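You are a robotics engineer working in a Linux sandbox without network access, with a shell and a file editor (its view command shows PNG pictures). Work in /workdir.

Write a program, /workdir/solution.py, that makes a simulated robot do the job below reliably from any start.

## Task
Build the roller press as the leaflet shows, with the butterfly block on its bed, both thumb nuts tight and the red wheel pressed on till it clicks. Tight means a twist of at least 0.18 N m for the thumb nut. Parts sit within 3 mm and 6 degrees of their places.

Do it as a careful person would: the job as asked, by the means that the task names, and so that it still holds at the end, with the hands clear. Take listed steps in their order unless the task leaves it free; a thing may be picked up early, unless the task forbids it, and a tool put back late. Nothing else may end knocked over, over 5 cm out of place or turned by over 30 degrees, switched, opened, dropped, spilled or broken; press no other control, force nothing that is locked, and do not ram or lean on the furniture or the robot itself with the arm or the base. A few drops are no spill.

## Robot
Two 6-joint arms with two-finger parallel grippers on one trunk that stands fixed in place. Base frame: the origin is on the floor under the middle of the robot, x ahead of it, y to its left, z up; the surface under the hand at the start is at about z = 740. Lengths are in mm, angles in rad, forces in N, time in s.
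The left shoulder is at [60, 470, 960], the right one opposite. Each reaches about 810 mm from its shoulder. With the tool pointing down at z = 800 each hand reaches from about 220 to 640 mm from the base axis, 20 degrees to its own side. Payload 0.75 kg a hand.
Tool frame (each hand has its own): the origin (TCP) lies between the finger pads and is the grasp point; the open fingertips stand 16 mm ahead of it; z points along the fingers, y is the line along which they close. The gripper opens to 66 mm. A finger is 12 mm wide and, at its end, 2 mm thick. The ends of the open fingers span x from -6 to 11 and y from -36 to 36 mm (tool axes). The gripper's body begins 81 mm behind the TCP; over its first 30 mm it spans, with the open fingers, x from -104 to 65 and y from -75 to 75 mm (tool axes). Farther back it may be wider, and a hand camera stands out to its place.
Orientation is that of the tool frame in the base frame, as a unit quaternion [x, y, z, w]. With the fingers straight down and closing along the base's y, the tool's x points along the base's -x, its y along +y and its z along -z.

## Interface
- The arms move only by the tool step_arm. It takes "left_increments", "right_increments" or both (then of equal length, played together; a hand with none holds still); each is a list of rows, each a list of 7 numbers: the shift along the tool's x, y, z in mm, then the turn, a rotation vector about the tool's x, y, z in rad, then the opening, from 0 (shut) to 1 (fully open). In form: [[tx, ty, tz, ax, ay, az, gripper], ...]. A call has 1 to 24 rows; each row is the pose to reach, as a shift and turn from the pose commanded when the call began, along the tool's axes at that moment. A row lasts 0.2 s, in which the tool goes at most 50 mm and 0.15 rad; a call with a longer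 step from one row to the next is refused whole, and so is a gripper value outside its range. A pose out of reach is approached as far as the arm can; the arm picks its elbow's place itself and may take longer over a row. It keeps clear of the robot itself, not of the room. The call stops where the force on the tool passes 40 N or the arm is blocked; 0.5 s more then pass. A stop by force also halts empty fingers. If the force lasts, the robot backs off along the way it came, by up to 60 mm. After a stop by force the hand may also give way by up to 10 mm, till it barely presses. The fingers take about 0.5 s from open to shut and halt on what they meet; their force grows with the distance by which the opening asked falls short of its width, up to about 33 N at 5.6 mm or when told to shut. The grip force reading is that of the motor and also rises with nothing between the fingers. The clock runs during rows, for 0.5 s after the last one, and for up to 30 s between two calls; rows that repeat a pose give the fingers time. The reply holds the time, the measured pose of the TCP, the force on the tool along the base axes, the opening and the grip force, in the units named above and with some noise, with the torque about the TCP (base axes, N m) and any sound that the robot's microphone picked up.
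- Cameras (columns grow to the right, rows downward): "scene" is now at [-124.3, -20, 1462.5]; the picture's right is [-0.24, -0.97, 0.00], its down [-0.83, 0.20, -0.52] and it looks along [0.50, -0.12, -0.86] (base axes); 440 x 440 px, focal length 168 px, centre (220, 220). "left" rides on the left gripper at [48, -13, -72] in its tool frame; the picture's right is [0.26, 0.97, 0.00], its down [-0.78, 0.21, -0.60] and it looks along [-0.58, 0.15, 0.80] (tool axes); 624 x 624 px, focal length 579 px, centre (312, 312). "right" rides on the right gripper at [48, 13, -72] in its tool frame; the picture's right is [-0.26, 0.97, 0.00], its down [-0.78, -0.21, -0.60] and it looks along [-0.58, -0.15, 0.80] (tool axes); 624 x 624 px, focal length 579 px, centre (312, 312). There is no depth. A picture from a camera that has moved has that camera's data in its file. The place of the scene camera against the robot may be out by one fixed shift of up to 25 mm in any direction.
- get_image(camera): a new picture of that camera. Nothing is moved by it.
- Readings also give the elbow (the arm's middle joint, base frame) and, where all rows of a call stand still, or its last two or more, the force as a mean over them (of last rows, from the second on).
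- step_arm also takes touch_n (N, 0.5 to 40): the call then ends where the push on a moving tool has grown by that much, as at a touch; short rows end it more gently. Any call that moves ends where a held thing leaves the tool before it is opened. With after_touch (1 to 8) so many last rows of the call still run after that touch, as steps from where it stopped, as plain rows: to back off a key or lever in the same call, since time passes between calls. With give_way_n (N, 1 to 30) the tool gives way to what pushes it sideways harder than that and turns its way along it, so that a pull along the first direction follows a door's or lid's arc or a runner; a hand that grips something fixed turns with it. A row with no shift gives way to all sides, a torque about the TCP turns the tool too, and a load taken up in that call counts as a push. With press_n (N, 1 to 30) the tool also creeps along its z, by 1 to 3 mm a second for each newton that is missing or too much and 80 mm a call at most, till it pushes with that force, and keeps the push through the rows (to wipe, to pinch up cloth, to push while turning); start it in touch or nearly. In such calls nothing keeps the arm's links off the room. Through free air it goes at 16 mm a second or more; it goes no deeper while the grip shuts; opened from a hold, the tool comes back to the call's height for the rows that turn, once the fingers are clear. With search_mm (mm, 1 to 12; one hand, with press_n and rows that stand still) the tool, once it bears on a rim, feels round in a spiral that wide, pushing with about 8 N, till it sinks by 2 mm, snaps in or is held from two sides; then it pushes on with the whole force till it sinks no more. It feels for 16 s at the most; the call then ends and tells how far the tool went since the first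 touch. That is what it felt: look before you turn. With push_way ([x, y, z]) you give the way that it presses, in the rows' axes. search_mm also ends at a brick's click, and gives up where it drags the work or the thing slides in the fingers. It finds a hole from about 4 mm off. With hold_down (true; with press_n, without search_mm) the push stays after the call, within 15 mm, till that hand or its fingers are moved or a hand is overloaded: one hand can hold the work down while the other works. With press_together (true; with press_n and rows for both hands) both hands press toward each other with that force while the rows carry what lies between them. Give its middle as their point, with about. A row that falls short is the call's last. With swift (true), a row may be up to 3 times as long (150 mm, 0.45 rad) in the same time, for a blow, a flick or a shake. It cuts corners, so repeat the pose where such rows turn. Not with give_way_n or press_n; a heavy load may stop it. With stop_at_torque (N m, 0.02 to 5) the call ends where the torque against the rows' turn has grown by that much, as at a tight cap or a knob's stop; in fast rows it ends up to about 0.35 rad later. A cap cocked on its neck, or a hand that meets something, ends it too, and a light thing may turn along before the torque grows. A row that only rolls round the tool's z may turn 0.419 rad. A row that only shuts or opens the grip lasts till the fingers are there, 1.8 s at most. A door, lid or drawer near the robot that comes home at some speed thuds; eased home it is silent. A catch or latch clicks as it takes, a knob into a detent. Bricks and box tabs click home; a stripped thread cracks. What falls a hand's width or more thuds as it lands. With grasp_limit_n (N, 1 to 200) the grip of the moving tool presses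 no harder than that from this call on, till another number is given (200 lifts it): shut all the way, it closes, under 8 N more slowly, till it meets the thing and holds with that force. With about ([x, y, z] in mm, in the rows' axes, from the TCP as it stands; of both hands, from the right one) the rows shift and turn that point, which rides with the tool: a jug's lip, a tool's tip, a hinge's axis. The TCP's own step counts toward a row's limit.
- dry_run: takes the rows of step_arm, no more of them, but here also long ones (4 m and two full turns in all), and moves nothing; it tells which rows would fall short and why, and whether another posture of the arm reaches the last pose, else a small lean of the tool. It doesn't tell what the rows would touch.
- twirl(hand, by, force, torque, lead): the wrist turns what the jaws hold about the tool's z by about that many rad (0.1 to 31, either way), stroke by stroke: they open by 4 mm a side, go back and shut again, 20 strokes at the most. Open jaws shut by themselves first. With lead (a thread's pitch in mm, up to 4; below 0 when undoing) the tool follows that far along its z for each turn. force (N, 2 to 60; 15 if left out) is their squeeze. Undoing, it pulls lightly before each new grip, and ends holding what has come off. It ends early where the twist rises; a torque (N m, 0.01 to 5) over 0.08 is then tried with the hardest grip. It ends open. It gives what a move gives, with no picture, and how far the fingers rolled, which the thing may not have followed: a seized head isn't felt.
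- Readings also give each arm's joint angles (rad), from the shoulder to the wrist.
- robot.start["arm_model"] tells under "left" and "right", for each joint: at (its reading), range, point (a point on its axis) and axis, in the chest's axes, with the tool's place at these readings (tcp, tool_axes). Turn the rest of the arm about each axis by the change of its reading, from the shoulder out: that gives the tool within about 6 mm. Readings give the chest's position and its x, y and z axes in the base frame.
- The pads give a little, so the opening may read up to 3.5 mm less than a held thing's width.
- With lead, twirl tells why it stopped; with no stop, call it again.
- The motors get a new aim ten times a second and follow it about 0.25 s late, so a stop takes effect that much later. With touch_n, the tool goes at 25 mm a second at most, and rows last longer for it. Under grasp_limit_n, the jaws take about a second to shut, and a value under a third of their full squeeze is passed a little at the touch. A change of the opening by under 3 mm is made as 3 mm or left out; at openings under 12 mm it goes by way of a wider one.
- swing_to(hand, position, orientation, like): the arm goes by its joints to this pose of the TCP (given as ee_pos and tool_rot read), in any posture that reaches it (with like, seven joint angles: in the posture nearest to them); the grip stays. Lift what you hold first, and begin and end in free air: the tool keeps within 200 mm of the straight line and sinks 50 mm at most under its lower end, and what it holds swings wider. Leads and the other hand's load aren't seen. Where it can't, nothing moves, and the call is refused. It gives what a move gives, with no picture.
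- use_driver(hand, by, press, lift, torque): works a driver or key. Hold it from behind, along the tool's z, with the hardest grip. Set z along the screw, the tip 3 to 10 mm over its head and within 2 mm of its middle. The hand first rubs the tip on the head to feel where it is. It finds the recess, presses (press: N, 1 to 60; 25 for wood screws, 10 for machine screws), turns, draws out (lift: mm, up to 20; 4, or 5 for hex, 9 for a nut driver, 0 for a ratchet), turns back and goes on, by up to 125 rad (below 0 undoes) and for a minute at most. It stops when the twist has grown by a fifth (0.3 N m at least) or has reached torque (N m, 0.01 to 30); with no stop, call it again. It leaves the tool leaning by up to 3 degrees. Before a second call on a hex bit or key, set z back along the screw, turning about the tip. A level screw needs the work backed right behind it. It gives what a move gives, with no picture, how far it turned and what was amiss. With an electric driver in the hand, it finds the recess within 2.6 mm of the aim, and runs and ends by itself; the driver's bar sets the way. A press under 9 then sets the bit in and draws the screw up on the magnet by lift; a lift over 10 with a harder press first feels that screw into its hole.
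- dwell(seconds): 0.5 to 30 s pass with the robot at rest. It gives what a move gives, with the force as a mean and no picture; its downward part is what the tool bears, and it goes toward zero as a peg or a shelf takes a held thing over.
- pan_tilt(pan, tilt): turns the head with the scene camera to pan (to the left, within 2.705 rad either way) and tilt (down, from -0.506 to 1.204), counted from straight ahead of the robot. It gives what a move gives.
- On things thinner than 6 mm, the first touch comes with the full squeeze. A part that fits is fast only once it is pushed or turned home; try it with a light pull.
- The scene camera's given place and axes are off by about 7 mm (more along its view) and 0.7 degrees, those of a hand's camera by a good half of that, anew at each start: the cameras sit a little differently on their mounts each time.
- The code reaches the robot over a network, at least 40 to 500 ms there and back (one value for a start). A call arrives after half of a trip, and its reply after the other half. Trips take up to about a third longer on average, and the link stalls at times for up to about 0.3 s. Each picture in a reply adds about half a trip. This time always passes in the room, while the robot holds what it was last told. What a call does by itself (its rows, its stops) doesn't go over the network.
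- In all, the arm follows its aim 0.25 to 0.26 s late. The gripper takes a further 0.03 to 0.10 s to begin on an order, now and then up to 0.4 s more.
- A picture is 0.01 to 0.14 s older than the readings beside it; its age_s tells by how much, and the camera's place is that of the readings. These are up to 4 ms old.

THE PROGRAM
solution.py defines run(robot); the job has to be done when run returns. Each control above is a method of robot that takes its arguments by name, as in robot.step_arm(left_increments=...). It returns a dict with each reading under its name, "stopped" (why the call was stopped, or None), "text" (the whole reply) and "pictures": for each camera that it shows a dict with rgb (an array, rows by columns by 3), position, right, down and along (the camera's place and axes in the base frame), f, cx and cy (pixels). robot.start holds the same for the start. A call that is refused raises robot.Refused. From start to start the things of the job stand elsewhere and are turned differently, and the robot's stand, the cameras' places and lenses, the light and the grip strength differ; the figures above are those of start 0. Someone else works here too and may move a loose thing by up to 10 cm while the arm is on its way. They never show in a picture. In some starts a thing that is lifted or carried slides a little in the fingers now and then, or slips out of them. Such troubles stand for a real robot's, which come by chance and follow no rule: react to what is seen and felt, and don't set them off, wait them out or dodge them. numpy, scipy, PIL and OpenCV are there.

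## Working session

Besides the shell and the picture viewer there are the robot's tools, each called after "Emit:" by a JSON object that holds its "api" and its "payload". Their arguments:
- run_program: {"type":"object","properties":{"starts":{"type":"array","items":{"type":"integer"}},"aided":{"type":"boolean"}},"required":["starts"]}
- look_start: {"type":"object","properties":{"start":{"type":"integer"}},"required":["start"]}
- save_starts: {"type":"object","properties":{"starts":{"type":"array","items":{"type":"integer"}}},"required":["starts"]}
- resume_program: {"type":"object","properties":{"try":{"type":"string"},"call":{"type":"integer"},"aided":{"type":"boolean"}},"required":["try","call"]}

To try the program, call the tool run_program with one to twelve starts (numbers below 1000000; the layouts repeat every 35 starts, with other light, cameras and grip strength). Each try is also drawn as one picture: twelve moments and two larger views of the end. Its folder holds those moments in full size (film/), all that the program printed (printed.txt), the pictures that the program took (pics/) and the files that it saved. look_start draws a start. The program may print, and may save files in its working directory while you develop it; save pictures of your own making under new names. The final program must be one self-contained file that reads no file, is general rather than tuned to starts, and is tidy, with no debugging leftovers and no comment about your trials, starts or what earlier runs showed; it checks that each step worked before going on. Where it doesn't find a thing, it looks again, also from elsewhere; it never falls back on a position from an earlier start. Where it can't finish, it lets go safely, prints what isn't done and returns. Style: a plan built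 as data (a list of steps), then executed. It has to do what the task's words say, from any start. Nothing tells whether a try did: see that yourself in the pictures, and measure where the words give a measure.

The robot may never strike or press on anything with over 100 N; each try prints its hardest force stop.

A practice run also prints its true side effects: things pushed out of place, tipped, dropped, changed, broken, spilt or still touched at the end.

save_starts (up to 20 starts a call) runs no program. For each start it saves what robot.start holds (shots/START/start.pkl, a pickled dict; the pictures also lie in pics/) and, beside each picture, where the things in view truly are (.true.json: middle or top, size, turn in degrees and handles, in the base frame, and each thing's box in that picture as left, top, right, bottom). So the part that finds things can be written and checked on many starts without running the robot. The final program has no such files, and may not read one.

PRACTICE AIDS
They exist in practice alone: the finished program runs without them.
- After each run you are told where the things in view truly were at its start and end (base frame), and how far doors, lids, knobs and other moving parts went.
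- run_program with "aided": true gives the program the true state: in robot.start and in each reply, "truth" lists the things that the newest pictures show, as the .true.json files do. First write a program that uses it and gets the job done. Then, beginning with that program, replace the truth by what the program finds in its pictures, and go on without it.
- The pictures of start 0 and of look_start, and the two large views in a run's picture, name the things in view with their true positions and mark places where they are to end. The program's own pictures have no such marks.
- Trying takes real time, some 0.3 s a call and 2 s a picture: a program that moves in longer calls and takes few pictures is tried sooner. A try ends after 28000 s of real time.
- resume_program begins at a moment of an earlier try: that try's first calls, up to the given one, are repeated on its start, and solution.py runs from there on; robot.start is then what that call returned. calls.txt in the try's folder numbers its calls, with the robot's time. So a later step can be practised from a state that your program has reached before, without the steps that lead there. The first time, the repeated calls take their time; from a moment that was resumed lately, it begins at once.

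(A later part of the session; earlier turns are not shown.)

```bash
cd /workdir/dev && cat arm.py body.py
```

```text
from belief import *

LINKS = ((2, (0, 0, 0)), (1, (0, 0, 0)), (1, (59.54, 0, 300)), (2, (0, 0, 300)), (1, (0, 0, 0)), (2, (0, 0, 199.8)))
LOWEST = np.array([-2.95, -1.75, 0.1, -2.95, 0.2, -2.95])
HIGHEST = np.array([2.95, 1.2, 3.0, 2.95, 2.15, 2.95])
STIFFNESS = np.array([68, 240, 210, 70, 35, 8])
NIMBLE = np.array([0.15, 0, 0.05, 1, 1, 0])
OPEN = 66.0
DOWN = np.diag([-1.0, 1.0, -1.0])
PAD = pose((4.2, 0, 10))


def chain(q):
    """The frames of the six joints, seen from the shoulder; the last is the tool's."""
    frames = [np.eye(4)]
    for (axis, at), angle in zip(LINKS, np.moveaxis(q, -1, 0)):
        frames.append(frames[-1] @ hinge(axis, angle, at))
    return frames[1:]


def unchain(T):
    """The joints for tool poses seen from the shoulder; nan where they are out of reach."""
    (side, _, upper), lower, hand = LINKS[2][1], LINKS[3][1][2], LINKS[5][1][2]
    x, y, z = np.moveaxis(T[..., :3, 3] - hand * T[..., :3, 2], -1, 0)
    span, crank = np.hypot(side, upper), np.arctan2(side, upper)
    cosine = (x * x + y * y + z * z - span ** 2 - lower ** 2) / (2 * span * lower)
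    bend = np.arccos(np.where(abs(cosine) < 0.995, cosine, np.nan))
    waist = np.arctan2(y, x)
    rise = np.arctan2(np.hypot(x, y), z) - np.arctan2(lower * np.sin(bend), span + lower * np.cos(bend))
    M = hinge(1, -rise - bend) @ hinge(2, -waist) @ T
    return np.stack([waist, rise - crank, bend + crank, np.arctan2(M[..., 1, 2], M[..., 0, 2]),
                     np.arccos(np.clip(M[..., 2, 2], -1, 1)), np.arctan2(M[..., 2, 1], -M[..., 2, 0])], axis=-1)


def weight_torque(q):
    """About how hard the arm's weight turns each joint, in N m."""
    f = np.stack(chain(q), axis=-3)
    at, axes = f[..., :3, 3], f[..., np.arange(6), :3, [axis for axis, _ in LINKS]]
    axes = np.moveaxis(axes, 0, -2)
    elbow, wrist, hand = at[..., 2:3, :], at[..., 3:4, :], at[..., 5:, :] - 120 * f[..., 5:, :3, 2]
    joint = np.arange(6)[:, None]
    lever = 0.8 * (elbow / 2 - at) * (joint < 2) + 0.8 * ((elbow + wrist) / 2 - at) * (joint < 3) + 0.9 * (hand - at)
    return 0.00981 * (lever[..., 0] * axes[..., 1] - lever[..., 1] * axes[..., 0])


def frame_of(picture):
    axes = np.c_[picture["right"], picture["down"], picture["along"]]
    return pose(picture["position"], Rotation.from_matrix(axes).as_matrix())


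class Arm:
    """One arm: its readings, what the pictures have taught about it, and its motors' aim."""

    def __init__(self, name, belief, start):
        self.name, self.belief = name, belief
        self.signs = np.where(np.array([1, 0, 0, 1, 0, 1]) & (name == "left"), -1, 1)
        self.shoulder = pose(np.round(np.add(start["chest position"], start["arm_model"][name]["point"][1])))
        self.mount = belief.add(self.shoulder, spread(2, 0.3))
        self.offsets = belief.add(np.zeros(6), np.radians([1.6] * 6))
        self.sag = belief.add(np.zeros(6), [0, 0.001, 0.002, 0.004, 0.004, 0])
        self.slack = belief.add(np.eye(4), self.SLACK)
        self.q = None
        self.read(start)
        lens = inv(self.shoulder @ chain(self.q)[-1]) @ frame_of(start["pictures"][name])
        self.lens = belief.add(lens, spread(4, 0.45))
        self.aim, self.way = self.q.copy(), np.zeros(6)
        self.opening, self.adrift = OPEN, True

    SLACK = spread(0.35, 0.08)

    def read(self, reply):
        """Joint angles from all that a reply tells: the places are finer than the angles."""
        q = np.delete(reply[self.name + "_joint angles"], 2) * self.signs
        f = [self.shoulder @ frame for frame in chain(q)]
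        J = self._screws(f)
        rows = [np.eye(6) / 0.0006]
        errors = [np.zeros(6)]
        for key, link, moving in (("_ee_pos", 5, 6), ("_elbow", 2, 2)):
            rows.append((adjoint(pose(-f[link][:3, 3])) @ J)[:3] * (np.arange(6) < moving) / 0.12)
            errors.append((reply[self.name + key] - f[link][:3, 3]) / 0.12)
        q = q + np.linalg.lstsq(np.vstack(rows), np.hstack(errors), rcond=None)[0]
        if self.q is not None:
            keep = np.exp(-0.05 - np.linalg.norm(q - self.q) / 0.6)
            self.belief.loosen(self.slack, self.SLACK * np.sqrt(1 - keep ** 2), keep)
            self.slack.value = twist(untwist(self.slack.value) * keep)
        self.q = q
        self.width = reply[self.name + "_gripper_width"]
        self.force = np.array(reply[self.name + "_ft_force"])
        self.twist = reply[self.name + "_torque"] @ f[5][:3, 2]

    @staticmethod
    def _screws(frames):
        return np.array([adjoint(frame)[:, 3 + axis] for frame, (axis, _) in zip(frames, LINKS)]).T

    def frames(self, q):
        """Where the joints truly are at these readings."""
        true = q + self.offsets.value + self.sag.value * weight_torque(q)
        return [self.mount.value @ frame for frame in chain(true)]

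    def tool(self, q=None):
        return self.frames(self.q if q is None else q)[-1] @ self.slack.value

    def camera(self, q=None):
        return self.tool(q) @ self.lens.value

    def joints(self, T, rough=False):
        """The readings at which the tool truly has these poses; nan where it cannot."""
        q = unchain(inv(self.mount.value) @ T @ inv(self.slack.value)) - self.offsets.value
        if not rough:
            q = q - self.sag.value * weight_torque(q - self.sag.value * weight_torque(q))
        return np.where(((q > LOWEST) & (q < HIGHEST)).all(-1, keepdims=True), q, np.nan)

    def pose(self):
        return self.tool()

    def doubt(self, q=None):
        """How the tool moves with each unknown."""
        q = self.q if q is None else q
        J = np.zeros((6, len(self.belief.cov)))
        J[:, self.mount.at] = adjoint(self.mount.value)
        J[:, self.offsets.at] = self._screws(self.frames(q))
        J[:, self.sag.at] = J[:, self.offsets.at] * weight_torque(q)
        J[:, self.slack.at] = adjoint(self.tool(q))
        return J

    def camera_doubt(self, q):
        J = self.doubt(q)
        J[:, self.lens.at] = adjoint(self.camera(q))
        return J

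    def lead(self, q, way):
        """How far the aim must lie beyond the readings for each joint to creep this way."""
        load = weight_torque(q)
        friction = np.array([2.6, 2.4 + 1.48 * abs(load[1]), 6.3, 1.7, 2.8, 2.5])
        return (way * friction - load * (0, 2.63, 2.13, 12.7, 6.1, 0)) / 1000

    def lag(self):
        """How far the joints are held back by something else than their friction."""
        slack = self.aim - self.q
        return slack - slack.clip(*np.sort([self.lead(self.q, way * np.ones(6)) for way in (-1, 1)], axis=0))

    def aims(self, path, load=0):
        """The aims that bring the readings along a path of joint angles, despite friction and a load."""
        last, aim, way, aims = self.q, self.aim, self.way, []
        for q in path:
            moves = abs(q - last) > 0.0002
            way = np.where(moves, np.sign(q - last), way)
            aim = np.where(moves, q + self.lead(q, way) + load, aim)
            last = np.where(moves, q, last)
            aims.append(aim)
        return aims, way

    def levers(self, q, point):
        """How a point of the tool moves with each joint."""
        return (adjoint(pose(-apply(self.tool(q), point))) @ self._screws(self.frames(q)))[:3]

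    def pressing(self, q, force, rub=1):
        """The aim with which the pads, held back at these readings, press with a force, on top of a share of the friction."""
        give = force @ self.levers(q, PAD[:3, 3]) / 1000 / STIFFNESS
        return q + give + self.lead(q, rub * np.clip(give / 0.004, -1, 1))

    def at_ease(self):
        """The aim that pulls the joints neither way, so that they do not creep."""
        return self.q + self.lead(self.q, 0)

    def swerve(self, q, point, by, way):
        """The turns of the light joints that shift a point of the tool across a way."""
        across = np.eye(3) - np.outer(way, way)
        return NIMBLE * np.linalg.lstsq(across @ self.levers(q, point) * NIMBLE, across @ by, rcond=1e-6)[0]

    def rows(self, aims, opening):
        start = inv(chain(self.aim)[-1])
        return [[*map(float, untwist(start @ chain(aim)[-1])), opening / OPEN] for aim in aims]


class Head:
    """The scene camera, which is left as it stands."""

    name, q = "scene", None

    def __init__(self, belief, start):
        self.belief = belief
        self.lens = belief.add(frame_of(start["pictures"]["scene"]), spread(15, 0.8))

    def camera(self, q=None):
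        return self.lens.value

    def camera_doubt(self, q):
        J = np.zeros((6, len(self.belief.cov)))
        J[:, self.lens.at] = adjoint(self.lens.value)
        return J


def paced(path, speed):
    """Cuts a path of joint angles into rows that set off and arrive softly; speed is in mm a row."""
    path = np.array(path)
    fine = np.vstack([np.linspace(a, b, 12, endpoint=False) for a, b in zip(path, path[1:])] + [path[-1:]])
    T = chain(fine)[-1]
    shift = np.linalg.norm(np.diff(T[:, :3, 3], axis=0), axis=1)
    turn = Rotation.from_matrix(T[:-1, :3, :3].transpose(0, 2, 1) @ T[1:, :3, :3]).magnitude()
    run = np.r_[0, np.cumsum(np.maximum(shift, turn * 290) + 1e-9)]
    steps, room = [], run[-1]
    while room > 0:
        steps.append(min(speed, 1.5 + 0.9 * (run[-1] - room), 8 + room / 2))
        room -= steps[-1]
    at = np.cumsum(steps[::-1]) * run[-1] / sum(steps)
    return np.array([np.interp(at, run, column) for column in fine.T]).T
from arm import *


class Trouble(Exception):
    """Something did not go as planned; the step may be tried again."""


class Body:
    """Moves the arms and keeps their readings up to date."""

    def __init__(self, robot):
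        self.robot, self.belief = robot, Belief()
        self.arms = [Arm(name, self.belief, robot.start) for name in ("left", "right")]
        self.left, self.right = self.arms
        self.reply, self.clicks = robot.start, 0

    def other(self, arm):
        return self.right if arm is self.left else self.left

    def note(self, reply):
        self.reply = reply
        self.clicks += "click" in reply["text"] or "snap" in reply["text"]
        for arm in self.arms:
            arm.read(reply)
        return reply

    def send(self, aims):
        """Sends rows of aims for one arm or both."""
        for first in range(0, max(map(len, aims.values())), 24):
            batch = {arm: rows[first:first + 24] for arm, rows in aims.items()}
            rows = {arm.name + "_increments": arm.rows(batch[arm], arm.opening) for arm in batch}
            reply = self.note(self.robot.step_arm(**rows))
            if reply["stopped"]:
                for arm in self.arms:
                    arm.aim, arm.adrift = arm.q, True
                raise Trouble(reply["stopped"])
            if "out of reach" in reply["text"]:
                for arm in batch:
                    arm.aim, arm.adrift = arm.q + arm.lead(arm.q, arm.way), True
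                raise Trouble("the arm fell short of its pose")
            for arm in batch:
                arm.aim = batch[arm][-1]

    def regain(self, arm):
        """Sets the aim anew, to where the arm is, after the robot has changed it by itself. For free air only."""
        aim = arm.at_ease()
        T = arm.shoulder @ chain(aim)[-1]
        self.note(self.robot.swing_to(hand=arm.name, position=T[:3, 3].tolist(),
                                      orientation=Rotation.from_matrix(T[:3, :3]).as_quat().tolist(),
                                      like=np.insert(aim * arm.signs, 2, 0).tolist()))
        arm.aim, arm.way, arm.adrift = aim, np.zeros(6), False

    def follow(self, arm, path, speed=30.0, load=0):
        """Moves along a path of joint angles."""
        if np.isnan(path).any():
            raise Trouble("a pose is out of reach")
        aims, arm.way = arm.aims(paced([arm.q, *path], speed), load)
        self.send({arm: aims})

    def line(self, arm, T, speed=12.0):
        """Moves the tool straight to a pose."""
        self.follow(arm, arm.joints(np.array([between(arm.tool(), T, k / 6) for k in range(1, 7)])), speed)

    def retreat(self, arm, by):
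        """Shifts the tool, and leans it toward the shoulder as far as the arm's reach calls for."""
        T = arm.tool()
        axis = unit(np.cross((0, 0, 1), (arm.shoulder - T)[:3, 3])) @ T[:3, :3]
        goals = np.array([shifted(T @ twist(np.r_[0, 0, 0, axis * lean]), by) for lean in (0, 0.1, 0.2, 0.35)])
        self.line(arm, goals[np.isnan(arm.joints(goals)[:, 0]).argmin()], 7)

    def advance(self, arm, point, target, way):
        """Takes a point of the tool to a target ahead. If the hand points that way, the light joints alone steer."""
        T = arm.tool()
        by, steers = target - apply(T, point), T[:3, 2] @ way > 0.67
        q = arm.joints(shifted(T, way * (by @ way) if steers else by))
        if steers and not np.isnan(q).any():
            q += arm.swerve(q, point, target - apply(arm.tool(q), point), way)
        self.follow(arm, [q], 4.0)

    def strive(self, aims):
        """Shifts the aims of one arm or both, in step."""
        count = max(len(paced([arm.aim, aim], 12)) for arm, aim in aims.items())
        self.send({arm: np.linspace(arm.aim, aim, count + 1)[1:] for arm, aim in aims.items()})

    def relax(self, *arms):
        self.strive({arm: arm.at_ease() for arm in arms})

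    def roll(self, arm, angle):
        """Turns a hand about its own axis, by at most half a turn, till its last joint aims at an angle."""
        count = int(abs(angle - arm.aim[5]) / 0.35) + 1
        self.send({arm: np.linspace(arm.aim, [*arm.aim[:5], angle], count + 1)[1:]})

    def orbit(self, arm, angle, point, axis):
        """Turns a hand about an axis through a point of the tool, till its last joint aims at an angle."""
        count = int(abs(angle - arm.aim[5]) / 0.141) + 1
        turns = np.linspace(0, angle - arm.aim[5], count + 1)[1:, None] * np.eye(6)[5]
        drifts = apply(arm.tool(), point) - [apply(arm.tool(arm.q + turn), point) for turn in turns]
        self.send({arm: [arm.aim + turn + arm.swerve(arm.q + turn, point, drift, axis) for turn, drift in zip(turns, drifts)]})

    def grip(self, arm, opening):
        arm.opening = opening
        self.send({arm: [arm.aim]})
```

```bash
cd /workdir/dev && cat job.py
```

```text
from hands import *

import contextlib

PITCH = 1.25
SNUG, FIRM, TIGHT = 0.12, 0.225, 0.36


class Job(Hands):
    """Builds the press."""

    def __init__(self, robot):
        super().__init__(robot)
        self.steps, self.base, self.drags, self.eyes = leaflet_steps(), None, 0, []

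    def site_base(self, pressing):
        """Drags the base, if need be, to where the arms reach all that some steps call for, and best the later ones too."""
        while True:
            self.recount()
            self.base = self.find(BASE)
            self.base.lay_flat()
            self.base.credit = 2
            site = choose_site(self.world, self.base, self.steps, pressing, 6 + 25 * self.drags)
            if site is None:
                return
            self.drag_base(site)

    def drag_base(self, site):
        base, lane = self.base, self.world.middle()[1] + 16
        here = base.pose()
        turn = (yaw_of(site) - yaw_of(here) + 180) % 360 - 180
        marks = [(*here[:2, 3], 0), (here[0, 3], lane, 0), (site[0, 3] + 25, lane, turn), (*site[:2, 3], turn)]
        marks = np.array(marks if unlike(BASE.shape, site, here, 40, 25) else marks[::3])
        run = np.r_[0, np.cumsum(np.linalg.norm(np.diff(marks, axis=0) * (1, 1, 1.5), axis=1))]
        marks = np.array([np.interp(np.linspace(0, run[-1], int(run[-1] / 14) + 2), run, column) for column in marks.T]).T
        stops = np.array([pose((x, y, here[2, 3]), rot("z", yaw_of(here) + a)) for x, y, a in marks])
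        berth = Berth(BASE, here, UP, 0, room_in(self.world, base), 6)
        tools, choices = stops[:, None] @ inv(here) @ berth.tools, []
        for arm in self.body.arms:
            q = arm.joints(tools)
            goes = np.cumprod((strain(q) < 5) & off_robot(tools) & (abs(np.diff(q, axis=0, prepend=q[:1])).max(2) < 0.6), axis=0)
            costs = berth.strains(arm) + [grasp.cost for grasp, _ in berth.options] + 20 * (1 - goes.mean(0))
            costs += [berth.tightness(k) if cost < np.inf else 0 for k, cost in enumerate(costs)]
            choices.append((costs.min(), arm, costs.argmin(), goes[:, costs.argmin()].sum()))
        cost, arm, k, count = min(choices, key=lambda choice: choice[0])
        if cost == np.inf:
            raise Trouble("no way to grip the base")
        self.take(arm, base, berth, k)
        self.drags += 1
        self.haul(arm, base, stops[1:count])
        self.release_base(arm)

    def release_base(self, arm):
        base = self.base
        self.release(arm, base.opening)
        base.unsettle((6, 6, 0), (0, 0, 6))
        base.lay_flat()
        for eye in (arm, self.body.other(arm)):
            self.face(eye, base.middle(), [(base.shape, base.pose())], slopes=(40, 50, 60), distances=(300, 360))
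            self.watch(eye, base)

    def host(self, step):
        return self.base if step.host is None else step.host.thing

    def frame(self, step):
        """The base's pose, put right across a step's way by the part that guides it."""
        T = self.base.pose()
        guided = T if step.host is None else step.host.thing.pose() @ inv(step.host.place)
        way = guided[:3, :3] @ step.way
        return shifted(guided, way * (way @ ((T - guided) @ step.place)[:3, 3]))

    def target(self, step, out=0.0):
        """The pose of a step's part, so many mm before its place."""
        return self.frame(step) @ shifted(step.place, step.way * out)

    def inward(self, step):
        return -self.frame(step)[:3, :3] @ step.way

    def aside(self, step):
        """How far, and to which side, a step's part is off its way."""
        at, way = (step.thing.pose() - self.target(step))[:3, 3], self.inward(step)
        return at - way * (at @ way)

    def offset(self, step):
        """How far a step's part is from its place: along its way and across it in mm, and in degrees."""
        T, goal = step.thing.pose(), self.target(step)
        return (goal - T)[:3, 3] @ self.inward(step), np.linalg.norm(self.aside(step)), turn_between(step.kind.shape, goal, T)

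    def measure(self, step):
        """Looks at a step's part and its guide with the cameras that are turned on them, and notes how well it shows."""
        before = self.base.pose()
        fits = [self.watch(eye, *dict.fromkeys([self.base, self.host(step)]), step.thing) for eye in self.eyes]
        step.seen = max([part.quality for *_, part in fits if part and part.share > 0.15], default=0)
        bases = [base for base, *_ in fits if base and base.share > 0.15]
        if bases and not any(base.good for base in bases):
            raise Trouble("the base cannot be made out")
        if unlike(BASE.shape, before, self.base.pose(), 20, 15):
            raise Trouble("the base has moved")

    def remeasure(self, step):
        """Measures anew after a touch, which may have shifted things."""
        thing = step.thing
        self.base.unsettle((1, 1, 0), (0, 0, 0.5))
        if step.host is not None:
            self.belief.loosen(step.host.thing.place, step.host.play)
            step.host.thing.pin(self.base, step.host.place, 1.5 * step.host.play)
        if thing.carrier in self.body.arms:
            thing.slide(0.7, 1.5)
            self.belief.loosen(thing.carrier.slack, spread(0.8, 0.2))
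        else:
            thing.unsettle(1.2, 1.2)
        self.measure(step)

    def bring(self, step, out, aside=(0, 0, 0)):
        thing = step.thing
        self.body.line(thing.carrier, shifted(self.target(step, out), aside) @ inv(thing.place.value), 4)

    def is_in(self, step):
        return step.thing in self.world.things and isinstance(step.thing.carrier, Thing)

    def is_covered(self, step):
        """Whether a step's part bears later parts, and so must not be lifted."""
        return any(step in later.under and self.is_in(later) for later in self.steps)

    def fit(self, step):
        """Carries out a step of the leaflet, goes on with it, or sees that it is done."""
        if not (self.is_in(step) and self.behold(step)):
            self.put_in(step)
        step.thing.give = 2 * step.play

    def put_in(self, step):
        if self.is_in(step):
            self.regrip(step)
        else:
            self.fetch(step)
            self.insert(step)
        step.thing.credit = 2
        getattr(self, step.ending)(step)
        self.remeasure(step)
        if not (step.unfastened or self.sits(step)):
            raise Trouble(f"the {step.kind.name} does not sit right")

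    def behold(self, step):
        """Looks afresh at a part that was left in the press; True if its step is done. One that has come off counts as loose again."""
        thing = step.thing
        self.belief.loosen(thing.place, step.play)
        for _ in range(3):
            subjects, bearings = [(thing.shape, thing.pose()), (BASE.shape, self.base.pose())], self.dice.permutation(BEARINGS)[:6]
            self.eyes = [arm for arm in self.body.arms if self.face(arm, thing.middle(), subjects, bearings=bearings)]
            self.remeasure(step)
            if step.seen > 0.45:
                break
        along, across, turn = self.offset(step)
        if self.is_covered(step):
            return not step.unfastened and (step.seen < 0.45 or self.sits(step))
        if step.seen < 0.35:
            self.world.forget(thing)
        elif across > 7 + 2 * step.play.max() or turn > 12 or along > step.travel - step.bite + 1:
            thing.hand_to(None)
            thing.credit = 1
        return self.is_in(step) and not step.unfastened and self.sits(step)

    def sits(self, step):
        """Whether a part was last seen in its place. Each miss makes the next check a little more lenient."""
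        along, across, turn = self.offset(step)
        error, grace = max(abs(along), across, turn / max(1.8, 50 / step.kind.shape.radius)), min(step.misses / 5, 1)
        right = error < 2.2 + 0.7 * grace and step.seen > 0.45 - 0.1 * grace
        step.misses += not right
        return right

    def fetch(self, step):
        """Brings a part to the start of its way in, by way of a spot on the table if one grip will not do."""
        self.recount()
        if step.thing not in self.world.things:
            step.thing = None
            self.find(step.kind)
        for _ in range(4):
            place = place_berth(step, self.frame(step), room_in(self.world, step.thing))
            if np.min(place.costs(self.body.arms)) == np.inf:
                raise Trouble(f"no room to put the {step.kind.name} in")
            carry = self.plan_carry([step.thing] if step.thing else self.loose(step.kind), place)
            step.thing = carry.thing
            self.carry(carry)
            if carry.place.T is place.T:
                return
            self.set_down(carry)
        raise Trouble(f"the {step.kind.name} does not get any nearer")

    def plan_carry(self, things, place):
        """The next carry on the way to a place. Loose things that seem to offer no grip will be looked for anew."""
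        held = things[0].carrier is not None
        carry = next_carry(self.world, things, place) or held and lay_down(self.world, things[0])
        if not carry:
            for thing in things * (not held):
                self.world.forget(thing)
            raise Trouble(f"no way to grip the {place.kind.name}")
        return carry

    def grip_for(self, step, arms, also=()):
        """The arm, the berth and its option with which a part that is in the press is best gripped."""
        thing = step.thing
        berth = berth_in_press(step.kind, thing.pose(), -self.inward(step), 0, room_in(self.world, thing, also=also))
        carry = Carry(thing, berth, berth, arms)
        if carry.cost == np.inf:
            raise Trouble(f"no way to grip the {step.kind.name}")
        return carry.arm, thing, berth, carry.taking

    def regrip(self, step):
        """Takes hold again of a part that is on its guide, but not home."""
        self.take(*self.grip_for(step, self.body.arms))
        self.attend(step, self.offset(step)[0] + 3)

    def attend(self, step, out, bearings=BEARINGS):
        """Turns both cameras on a part in the hand and its guide, for its way in from so many mm before its place."""
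        arm = step.thing.carrier
        poses = [self.target(step, out), self.target(step, step.short)]
        seen = any(self.observe(arm, step.thing, self.host(step), poses, sides) for sides in (bearings, BEARINGS))
        self.eyes = [self.body.other(arm)] * seen + [arm]
        self.measure(step)

    def tries(self, step, count):
        """Counts tries and gives for each how far to aim aside, which allows for the side to which the last one missed."""
        allowance = np.zeros(3)
        for attempt in range(count):
            yield attempt, allowance + 0.5 * (attempt > 1) * np.cross(self.dice.normal(size=3), self.inward(step))
            allowance = np.clip(allowance - 0.4 * self.aside(step), -1.5, 1.5)

    def insert(self, step):
        """Lines a part up before its guide and tries it in, till it goes."""
        self.attend(step, step.travel + 4)
        for attempt, aside in self.tries(step, 12):
            if attempt:
                self.back_out(step, step.travel + 11)
            if attempt % 3 == 2:
                self.attend(step, step.travel + 4, self.dice.permutation(BEARINGS)[:3])
            self.line_up(step, step.travel)
            if self.enter(step, aside):
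                return
        raise Trouble(f"the {step.kind.name} does not go in")

    def back_out(self, step, out):
        self.body.relax(step.thing.carrier)
        self.bring(step, out)
        self.remeasure(step)

    def line_up(self, step, mouth):
        for out in (7, 5, 3.5):
            self.bring(step, mouth + out)
            self.measure(step)
            along, across, turn = self.offset(step)
            if across < 2 and turn < 0.8 and along < mouth + 9:
                break

    def enter(self, step, aside):
        """Pushes a part lightly into its guide's mouth, and a little harder if it catches there. False if it stays out."""
        thing = step.thing
        for beyond in (3, 7):
            goal = self.target(step, max(step.travel - step.bite - beyond, step.short))[:3, 3] + aside
            self.body.advance(thing.carrier, thing.place.value[:3, 3], goal, self.inward(step))
            self.remeasure(step)
            along, across, _ = self.offset(step)
            depth = step.travel - along
            if across > 3.5 or not step.bite - 1.4 < depth < step.bite:
                break
        return depth >= step.bite and across < 3.5

    def seat(self, step):
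        """Lowers a part along its guide till it sits, and lets go. Where it catches, it is lifted and aimed anew."""
        thing, left = step.thing, 0
        if 0 < step.ledge < self.offset(step)[0]:
            self.line_up(step, step.ledge)
        for attempt, aside in self.tries(step, 8):
            if attempt and not self.is_covered(step):
                self.back_out(step, min(step.short + max(1.8 * left, left + 3), step.travel - step.bite))
            self.bring(step, step.short - min(0.5 + attempt * (left > 2.2), 2.5), aside)
            self.remeasure(step)
            along, across, _ = self.offset(step)
            left = along - step.short
            if left < 2.2 and across < 1.6 + 0.25 * attempt:
                break
        self.release(thing.carrier, thing.opening, self.host(step))
        self.expect(step, step.short + 2)

    def expect(self, step, mm):
        """Takes it that a part has gone on by up to so much toward its place."""
        step.thing.place.value = shifted(step.thing.place.value, -step.way * np.clip(self.offset(step)[0], 0, mm))

    def screw(self, step):
        """Runs a nut down its rod stroke by stroke. It is tightened only once both are down, lest it tilt the bridge."""
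        nut, arm = step.thing, step.thing.carrier
        visits = [other.visits for other in self.steps if other.kind is NUT]
        need, twists = TIGHT if all(visits) else SNUG, []
        nut.hand_to(self.base)
        for _ in range(20):
            start = arm.aim[5]
            twists += self.wind_on(step, arm, need)
            self.expect(step, PITCH * (arm.aim[5] - start) / (2 * np.pi))
            if np.mean(twists[-2:]) >= need or sum(twist > FIRM for twist in twists) >= 12:
                break
            self.body.relax(arm)
            self.body.grip(arm, nut.width + 22)
            self.body.roll(arm, 0)
            self.body.roll(arm, -STROKE)
            self.remeasure(step)
            if not any(visits) and self.offset(step)[0] < 1.9:
                break
            self.centre_on(step, arm)
        else:
            raise Trouble(f"the {step.kind.name} does not get tight")
        step.visits, step.unfastened = step.visits + 1, need < TIGHT
        self.release(arm, nut.width + 12)

    def wind_on(self, step, arm, need):
        """Turns a nut on by a stroke, in shorter strides as it nears its seat, while the hand stays over it. Gives the twists."""
        self.body.relax(arm)
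        self.body.grip(arm, 0)
        if abs(arm.width - step.thing.width) > 4:
            raise Trouble(f"the {step.kind.name} is not between the fingers")
        way, height, twists = self.inward(step), self.offset(step)[0], [0, 0]
        self.body.strive({arm: arm.pressing(arm.q, way * (4 if height > 5.5 else 1.5))})
        hub = apply(inv(arm.tool()), step.thing.middle()) * (1, 0, 0) + PAD[:3, 3] * (0, 0, 1)
        start = apply(arm.tool(), hub)
        while arm.aim[5] < STROKE - 0.05 and np.mean(twists[-2:]) < need:
            loaded = max(twists[-2:]) > SNUG
            self.body.orbit(arm, min(arm.aim[5] + (0.28 if loaded else 0.56 if height < 1.9 else 1.12), STROKE), hub, way)
            twists.append(-arm.twist)
            if np.linalg.norm(np.cross(apply(arm.tool(), hub) - start, way)) > (2.5 if loaded else 3.5) and len(twists) > 4:
                break
        return twists

    def centre_on(self, step, arm):
        """Sets the open fingers square round a nut."""
        for _ in range(3):
            T = arm.tool() @ PAD
            lean = np.cross(T[:3, 2], self.inward(step))
            upright = twist(np.r_[0, 0, 0, lean * (np.linalg.norm(lean) > 0.045)]) @ T
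            goal = pose(apply(step.thing.pose(), (0, 0, 10.3)), upright[:3, :3])
            if np.linalg.norm(untwist(inv(T) @ goal) / spread(1.3, 2.5)) < 1:
                break
            self.body.line(arm, goal @ inv(PAD), 4)
            self.body.relax(arm)

    def press_on(self, step):
        """Pushes the wheel on while the other hand holds the press by its bridge, and sets the roller back in the middle."""
        wheel, arm, way = step.thing, step.thing.carrier, self.inward(step)
        if step.unfastened:
            other = self.body.other(arm)
            bridge = next(earlier for earlier in self.steps if earlier.kind is BRIDGE)
            self.body.relax(arm)
            shifts = (0 * way, 20 * way, 40 * way, -BACK_OFF * arm.tool()[:3, 2])
            self.clasp(*self.grip_for(bridge, [other], [(solid, shifted(T, by)) for solid, T in arm_solids(arm) for by in shifts]))
            self.push_home(step, arm, other)
            self.release(other, other.width + 8)
            wheel.slide(2, 2)
            self.base.unsettle((3, 3, 0), (0, 0, 2))
            self.belief.loosen(step.host.thing.place, step.host.play)
            self.attend(step, 0)
        for _ in range(5):
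            off = (self.target(step.host) - step.host.thing.pose())[:3, 3] @ self.inward(step)
            if abs(off) < 1.2:
                break
            before = arm.tool()[:3, 3]
            self.body.advance(arm, (0, 0, 0), before + off * self.inward(step), self.inward(step))
            self.body.relax(arm)
            self.remeasure(step)
        self.release(arm, wheel.opening, self.host(step))

    def push_home(self, step, arm, other):
        """Pushes a part harder and harder against the other hand till it clicks."""
        way, start, stand, clicks = self.inward(step), arm.tool(), other.q, self.body.clicks
        for force in range(4, 37, 4):
            gone = (arm.tool() - start)[:3, 3] @ way
            q = arm.joints(shifted(start, gone * way))
            if self.body.clicks > clicks or gone > 25 or np.isnan(q).any():
                break
            brace = -0.8 * max(force - 5, 0) * way - 8 * np.array(UP)
            self.body.strive({arm: arm.pressing(q, force * way), other: other.pressing(stand, brace, rub=0)})
        self.body.relax(arm, other)
        step.unfastened = self.body.clicks == clicks
        if step.unfastened:
            raise Trouble(f"the {step.kind.name} does not click")

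    def recover(self):
        """Brings the hands into a state from which any step can begin."""
        self.body.relax(*self.body.arms)
        if self.base is not None:
            self.base.unsettle((3, 3, 0), (0, 0, 2))
        for arm in sorted(self.body.arms, key=lambda arm: -arm.tool()[2, 3]):
            for thing in self.held(arm):
                if thing is self.base:
                    self.release_base(arm)
                elif arm.width < thing.width - 6:
                    self.world.forget(thing)
                elif thing.credit > 1:
                    self.release(arm, thing.opening, self.base)
            if not self.held(arm) and arm.opening < OPEN:
                self.release(arm, min(max(arm.width + 7 * (arm.opening == 0), 4), OPEN))
        for arm in self.body.arms:
            self.draw_back(arm)
            if arm.adrift and self.park(arm):
                with contextlib.suppress(self.robot.Refused):
                    self.body.regain(arm)

    def persist(self, action, *things, tries=8):
        """Does something, if need be several times over. False if it does not come off."""
        for attempt in range(tries):
            self.intent = []
            try:
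                if attempt:
                    self.recover()
                action(*things)
                return True
            except (Trouble, self.robot.Refused) as trouble:
                print(f"Trying again: {trouble}")
                self.world.snags += self.intent
        return False

    def stand_clear(self):
        """Puts down whatever is in a hand, and takes the arms away."""
        self.recover()
        for arm in self.body.arms:
            for thing in self.held(arm):
                carry = lay_down(self.world, thing)
                if carry is None:
                    raise Trouble(f"no spot for the {thing.kind.name}")
                self.carry(carry)
                self.set_down(carry)
        if not all([self.park(arm) for arm in self.body.arms]):
            raise Trouble("no clear path away from the press")
```

```bash
cd /workdir/dev && cat hands.py scout.py main.py
```

```text
from scout import *


class Hands(Scout):
    """Takes things up and puts them down, by sight."""

    def watch(self, eye, *things):
        """Takes a picture and measures the things in it; gives their fits."""
        picture = self.look(eye)
        return [self.world.match(picture, thing) for thing in things]

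    def inspect(self, eye, thing):
        """Makes sure from close by that a loose thing lies as was thought."""
        before = thing.pose()
        fit = self.world.examine(self.look(eye), thing)
        if fit is None or fit.quality < 0.33:
            self.world.forget(thing)
            raise Trouble(f"the {thing.kind.name} is not where it was")
        if unlike(thing.shape, before, thing.pose(), 12, 15):
            raise Trouble(f"the {thing.kind.name} lies otherwise than it seemed")

    def clasp(self, arm, thing, berth, k):
        """Shuts a hand on a thing as an option of its berth has it; gives the tool's pose in the thing's frame."""
        grasp = berth.options[k][0]
        hand = berth.twin(k) @ grasp.T
        ready = lambda back: thing.pose() @ hand @ pose((0, 0, -back))
        self.intent = [berth.tools[k]]
        self.go(arm, arm.joints(ready(BACK_OFF)))
        (self.inspect if thing.carrier is None else self.watch)(arm, thing)
        arm.opening = berth.opening(k)
        self.body.line(arm, ready(18), 6)
        self.watch(arm, thing)
        self.body.line(arm, ready(0), 5)
        miss = np.linalg.norm((inv(ready(0)) @ arm.tool())[:3, 3] * (1, 0.6, 0.6))
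        if miss > 6:
            raise Trouble(f"the hand does not get to the {thing.kind.name}")
        if miss > 1.5:
            self.body.advance(arm, (0, 0, 0), ready(0)[:3, 3], ready(0)[:3, 2])
        self.body.relax(arm)
        self.body.grip(arm, 0)
        if not -5 < arm.width - grasp.width < 1.3:
            thing.unsettle(5, 10)
            raise Trouble(f"the {thing.kind.name} is not between the fingers")
        return hand

    def take(self, arm, thing, berth, k):
        """Takes hold of a thing, which the fingers draw square and into their middle."""
        hand = self.clasp(arm, thing, berth, k)
        thing.hand_to(arm)
        thing.width, thing.opening, thing.way_out = arm.width, berth.opening(k), berth.way
        self.belief.loosen(thing.place, grip_cov(inv(hand), (0.7, 3, 0.7), (4, 1.5, 4)))
        J = np.zeros((6, len(self.belief.cov)))
        J[:, thing.place.at] = adjoint(thing.place.value)
        self.belief.impose(J, -untwist(thing.place.value @ hand), spread((1e3, 0.5, 1e3), (1, 1e3, 1)))

    def check_grip(self, arm, thing, hold):
        """Makes sure that a thing is still between the fingers, and about as it was planned for."""
        if arm.width < thing.width - 6:
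            raise Trouble(f"the {thing.kind.name} has slipped out")
        thing.slide(1, 1.5)
        self.watch(arm, thing)
        if np.linalg.norm(untwist(inv(PAD) @ thing.place.value @ inv(hold) @ PAD) / spread(7, 12)) > 1:
            raise Trouble(f"the {thing.kind.name} has slid in the fingers")

    def release(self, arm, opening, carrier=None):
        """Lets go of what a hand holds, and draws the hand back."""
        self.body.relax(arm)
        for thing in self.held(arm):
            thing.hand_to(carrier)
        self.body.grip(arm, opening)
        self.body.retreat(arm, -BACK_OFF * arm.tool()[:3, 2])
        self.body.grip(arm, OPEN)

    def carry(self, carry):
        """Takes a thing up, if it is not in the hand yet, and brings it to the start of its way into a berth."""
        arm, thing, place = carry.arm, carry.thing, carry.place
        loose = thing.carrier is None
        if loose:
            self.take(arm, thing, carry.pick, carry.taking)
            thing.turn(carry.pick.twin(carry.taking))
        thing.turn(inv(place.twin(carry.putting)))
        hold = thing.place.value
        if loose:
            self.body.retreat(arm, (0, 0, LIFT))
            self.draw_back(arm)
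            self.check_grip(arm, thing, hold)
        self.intent = [place.tools[carry.putting]]
        self.go(arm, arm.joints(shifted(place.T, place.way * place.travel) @ inv(thing.place.value)))
        self.check_grip(arm, thing, hold)
        thing.opening, thing.way_out = place.opening(carry.putting), place.way

    def set_down(self, carry):
        """Stands a held thing on the spot that it hangs over."""
        arm, thing = carry.arm, carry.thing
        self.body.line(arm, shifted(carry.place.T, (0, 0, -2.5)) @ inv(thing.place.value), 4)
        self.release(arm, thing.opening)
        thing.unsettle(2, 3)
        self.world.examine(self.look(arm), thing)

    def draw_back(self, arm):
        """Takes a hand, with what it holds, clear of the things that it is among."""
        for _ in range(4):
            held = self.held(arm)
            if self.room(arm).gap(movers(arm, arm.q, held), 2) >= 2:
                return
            self.body.retreat(arm, 22 * (held[0].way_out if held else -arm.tool()[:3, 2]))

    def haul(self, arm, base, stops):
        """Drags the base over the table through some poses."""
        hold = inv(base.place.value)
        for T in stops:
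            for _ in range(3):
                self.body.follow(arm, [arm.joints(T @ hold)], 6, load=0.9 * arm.lag())
                if np.linalg.norm(untwist(inv(T @ hold) @ arm.tool()) / spread(14, 9)) < 1:
                    break
            else:
                return

    def observe(self, arm, thing, host, poses, bearings):
        """Turns the other hand's camera on a held thing at the first of its poses to come, clear of them all."""
        tools = [T @ inv(thing.place.value) for T in poses]
        also = [(SWEEP, tool) for tool in tools if thing.kind is NUT] + arm_solids(arm)
        also += [solid for tool in (*tools, tools[-1] @ pose((0, 0, -BACK_OFF))) for solid in hand_solids(tool, OPEN, arm.name)]
        focus = apply(poses[0], thing.shape.middle * (1, 1, 0))
        return self.face(self.body.other(arm), focus, [(thing.shape, poses[0]), (host.shape, host.pose())], also, bearings)


def turn_between(shape, A, B):
    """The angle in degrees between two poses of a shape."""
    if shape.spin is not None:
        return np.degrees(np.arccos(min(A[:3, shape.spin] @ B[:3, shape.spin], 1)))
    return np.degrees(np.linalg.norm(untwist(inv(A) @ B)[3:]))


def unlike(shape, A, B, mm, degrees):
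    """Whether two poses of a shape differ by more than so much."""
    return np.linalg.norm(apply(A, shape.middle) - apply(B, shape.middle)) > mm or turn_between(shape, A, B) > degrees
from layout import *
from body import *

BEARINGS = np.arange(-60, 61, 15)


class Scout:
    """Takes the arms about safely and finds things with their cameras."""

    def __init__(self, robot):
        self.robot, self.body = robot, Body(robot)
        self.belief = self.body.belief
        self.world, self.head = World(self.belief, self.body.arms), Head(self.belief, robot.start)
        self.dice, self.intent = np.random.default_rng(0), []
        self.lenses = {arm: Picture(robot.start["pictures"][arm.name], arm, []) for arm in self.body.arms}

    def look(self, eye):
        return self.world.picture(self.robot.get_image(camera=eye.name)["pictures"][eye.name], eye)

    def held(self, arm):
        return [thing for thing in self.world.things if thing.carrier is arm]

    def room(self, arm, also=()):
        return room_in(self.world, *self.held(arm), also=arm_solids(self.body.other(arm)) + list(also))

    def travel(self, arm, q):
        """Takes an arm to a posture by a clear path. False if there is none."""
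        paths = route(arm, q, self.room(arm), self.held(arm))
        for path, speed in zip(paths or (), (18, 32, 14)):
            if len(path):
                self.body.follow(arm, path, speed)
        return paths is not None

    def go(self, arm, q):
        """Takes an arm to a posture; the other arm makes way if need be, unless its hand is busy."""
        if np.isnan(q).any():
            raise Trouble(f"a pose is out of the {arm.name} arm's reach")
        other = self.body.other(arm)
        busy = other.opening < OPEN
        stays = busy or Room(arm_solids(other)).gap(movers(arm, q, self.held(arm)), 70) >= 70
        if not (stays and self.travel(arm, q) or not busy and self.park(other) and self.travel(arm, q)):
            raise Trouble(f"no clear path for the {arm.name} arm")

    def park(self, arm):
        return abs(arm.q - parked(arm)).max() < 0.1 or self.travel(arm, parked(arm))

    def sight(self, arm, camera, points, blockers):
        """Which points an arm's camera would show from a pose."""
        back = inv(camera)
        fingers = [(solid, T, 2) for solid, T in hand_solids(inv(arm.lens.value), arm.width)[:2]]
        return self.lenses[arm].shows(apply(back, points), fingers + [(solid, back @ T, 1) for solid, T in blockers])

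    def visit(self, arm, choices, also=()):
        """Takes an arm to the first of some postures that is clear, also of the solids given. False if none is."""
        room = self.room(arm, also)
        for q in choices:
            if room.gap(movers(arm, q, self.held(arm)), 25) >= 25 and self.travel(arm, q):
                self.body.relax(arm)
                return True
        return False

    def face(self, arm, focus, subjects, also=(), bearings=BEARINGS, slopes=(25, 35, 45, 55), distances=(230, 280, 330, 390)):
        """Turns an arm's camera on the focus from where it best shows the subjects' edges near there."""
        q, cameras = views(arm, focus, bearings, slopes, distances)
        standing = [(thing.shape, thing.pose()) for thing in self.world.real() if thing.carrier not in self.body.arms]
        blockers = [(shape, T) for shape, T in standing if np.linalg.norm(apply(T, shape.middle) - focus) < 200]
        blockers += [(ROBOT_PLATE, np.eye(4)), *also]
        worth = np.array([1 / np.linalg.norm(camera[:3, 3] - focus) for camera in cameras]) * np.exp(-0.3 * abs(q - arm.q).max(1))
        for shape, T in subjects:
            points = apply(T, shape.probes)
            points = points[np.argsort(np.linalg.norm(points - focus, axis=1))[:300]][::4]
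            others = [(solid, P) for solid, P in blockers if not np.allclose(P, T)]
            worth *= [self.sight(arm, camera, points, others).mean() + 0.02 for camera in cameras]
        return self.visit(arm, q[np.argsort(-worth)], also)

    def study(self, eye, kinds=PARTS):
        """Takes a picture, checks the known things against it and seeks those that are missing."""
        picture = self.look(eye)
        self.world.review(picture)
        for kind in kinds:
            if sum(thing.credit > 0.6 for thing in self.world.of(kind)) < kind.count:
                self.world.search(picture, kind)

    def get_bearings(self):
        """Finds the base and its surroundings, and learns from it how the arms and cameras truly sit."""
        for arm in self.body.arms:
            self.body.regain(arm)
            self.body.follow(arm, [parked(arm)])
            self.world.match_fingers(self.look(arm))
        self.study(self.head, (LEAFLET, BASE, BOARD))
        base = self.find(BASE)
        base.lay_flat()
        for arm in self.body.arms:
            for bearing in (-35, 0, 35):
                if self.face(arm, base.middle(), [(base.shape, base.pose())], bearings=(bearing - 10, bearing, bearing + 10),
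                             slopes=(40, 50, 60), distances=(300, 360)):
                    self.study(arm, (BOARD,))
            self.park(arm)

    def sweep(self, kinds, done, near=None, most=24):
        """Looks over the table from one place after another, first near a point if given, till done() holds."""
        if done():
            return True
        x, y = self.world.middle()
        grid = np.array([(a, b, TABLE + 15) for a in np.arange(x - 170, x + 330, 40) for b in np.arange(y - 520, y + 460, 40)])
        grid = grid[[self.world.on_table(point) for point in grid]]
        need = np.where(grid[:, 0] < x + 160, 1, 0.3)
        if near is not None:
            need = 0.02 * need + np.exp(-(np.linalg.norm(grid - near, axis=1) / 90) ** 2)
        options = []
        for arm in self.body.arms:
            for focus in self.dice.permutation(grid)[::5]:
                for q, camera in zip(*views(arm, focus, (-30, 0, 30), (50, 65, 80), (320,))):
                    close = np.linalg.norm(grid - camera[:3, 3], axis=1) < 430
                    options.append((arm, q, close & self.sight(arm, camera, grid, [])))
        for _ in range(most):
            if done():
                return True
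            options.sort(key=lambda option: -(option[2] @ need) * np.exp(-0.15 * abs(option[1] - option[0].q).max()))
            while options and not self.visit(options[0][0], [options[0][1]]):
                options.pop(0)
            if options:
                arm, _, shown = options.pop(0)
                self.study(arm, kinds)
                known = [(thing.shape, thing.pose()) for thing in self.world.real() if not thing.kind.fixed]
                camera = arm.camera()
                screens = [(solid, T) for solid, T in known if solid.radius > 22]
                clear = self.sight(arm, camera, grid, screens) | np.any([solid.distance(apply(inv(T), grid)) < 5 for solid, T in known], axis=0)
                need *= np.where(shown, np.where(clear, 0.3, 0.7), 1)
        return done()

    def loose(self, kind, credit=0.25):
        return [thing for thing in self.world.of(kind) if thing.carrier is None and thing.credit > credit]

    def recount(self):
        """Looks round the places where things have gone missing."""
        for kind, near in list(self.world.missed.items()):
            if kind in PARTS:
                self.sweep([kind], lambda: sum(thing.credit > 0.5 for thing in self.world.of(kind)) == kind.count, near, 10)
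        self.world.missed = {}

    def find(self, kind):
        """A loose thing of a kind; if none is known, it is looked for."""
        if not self.sweep([kind], lambda: self.loose(kind)):
            raise Trouble(f"no {kind.name} is to be seen")
        return self.loose(kind)[0]

    def survey(self):
        kinds = (*PARTS, BOARD)
        self.sweep(kinds, lambda: all(len(self.loose(kind, 0.4)) == kind.count for kind in kinds), most=20)
        self.world.missed = {}
        self.world.stands = [apply(thing.pose(), thing.shape.corners) for thing in self.world.real()
                             if thing.kind in (CHEEK, REST, DRIVE, ROLLER, WHEEL, BED, BRIDGE)]
from job import *


def plan_for(job):
    """The whole job as a list of steps: what each is to achieve, the action, and what that acts on."""
    plan = [("find the base", job.get_bearings), ("find the parts", job.survey)]
    nuts = [step for step in job.steps if step.kind is NUT]
    for stage in (job.steps[:4], job.steps[4:]):
        plan.append(("bring the base within reach", job.site_base, stage))
        for step in stage:
            plan.append((f"fit the {step.kind.name}", job.fit, step))
            plan += [(f"see to the {earlier.kind.name} again", job.fit, earlier) for earlier in step.under]
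            plan += [("tighten the thumb nut", job.fit, nut) for nut in nuts if step is nuts[-1]]
    return plan


def run(robot):
    job = Job(robot)
    plan = plan_for(job)
    while plan and job.persist(*plan[0][1:]):
        plan.pop(0)
    clear = job.persist(job.stand_clear, tries=3)
    undone = [name for name, *_ in plan] + ["take the hands clear"] * (not clear)
    print("Not done: " + "; ".join(undone) if undone else "The press is built.")
```

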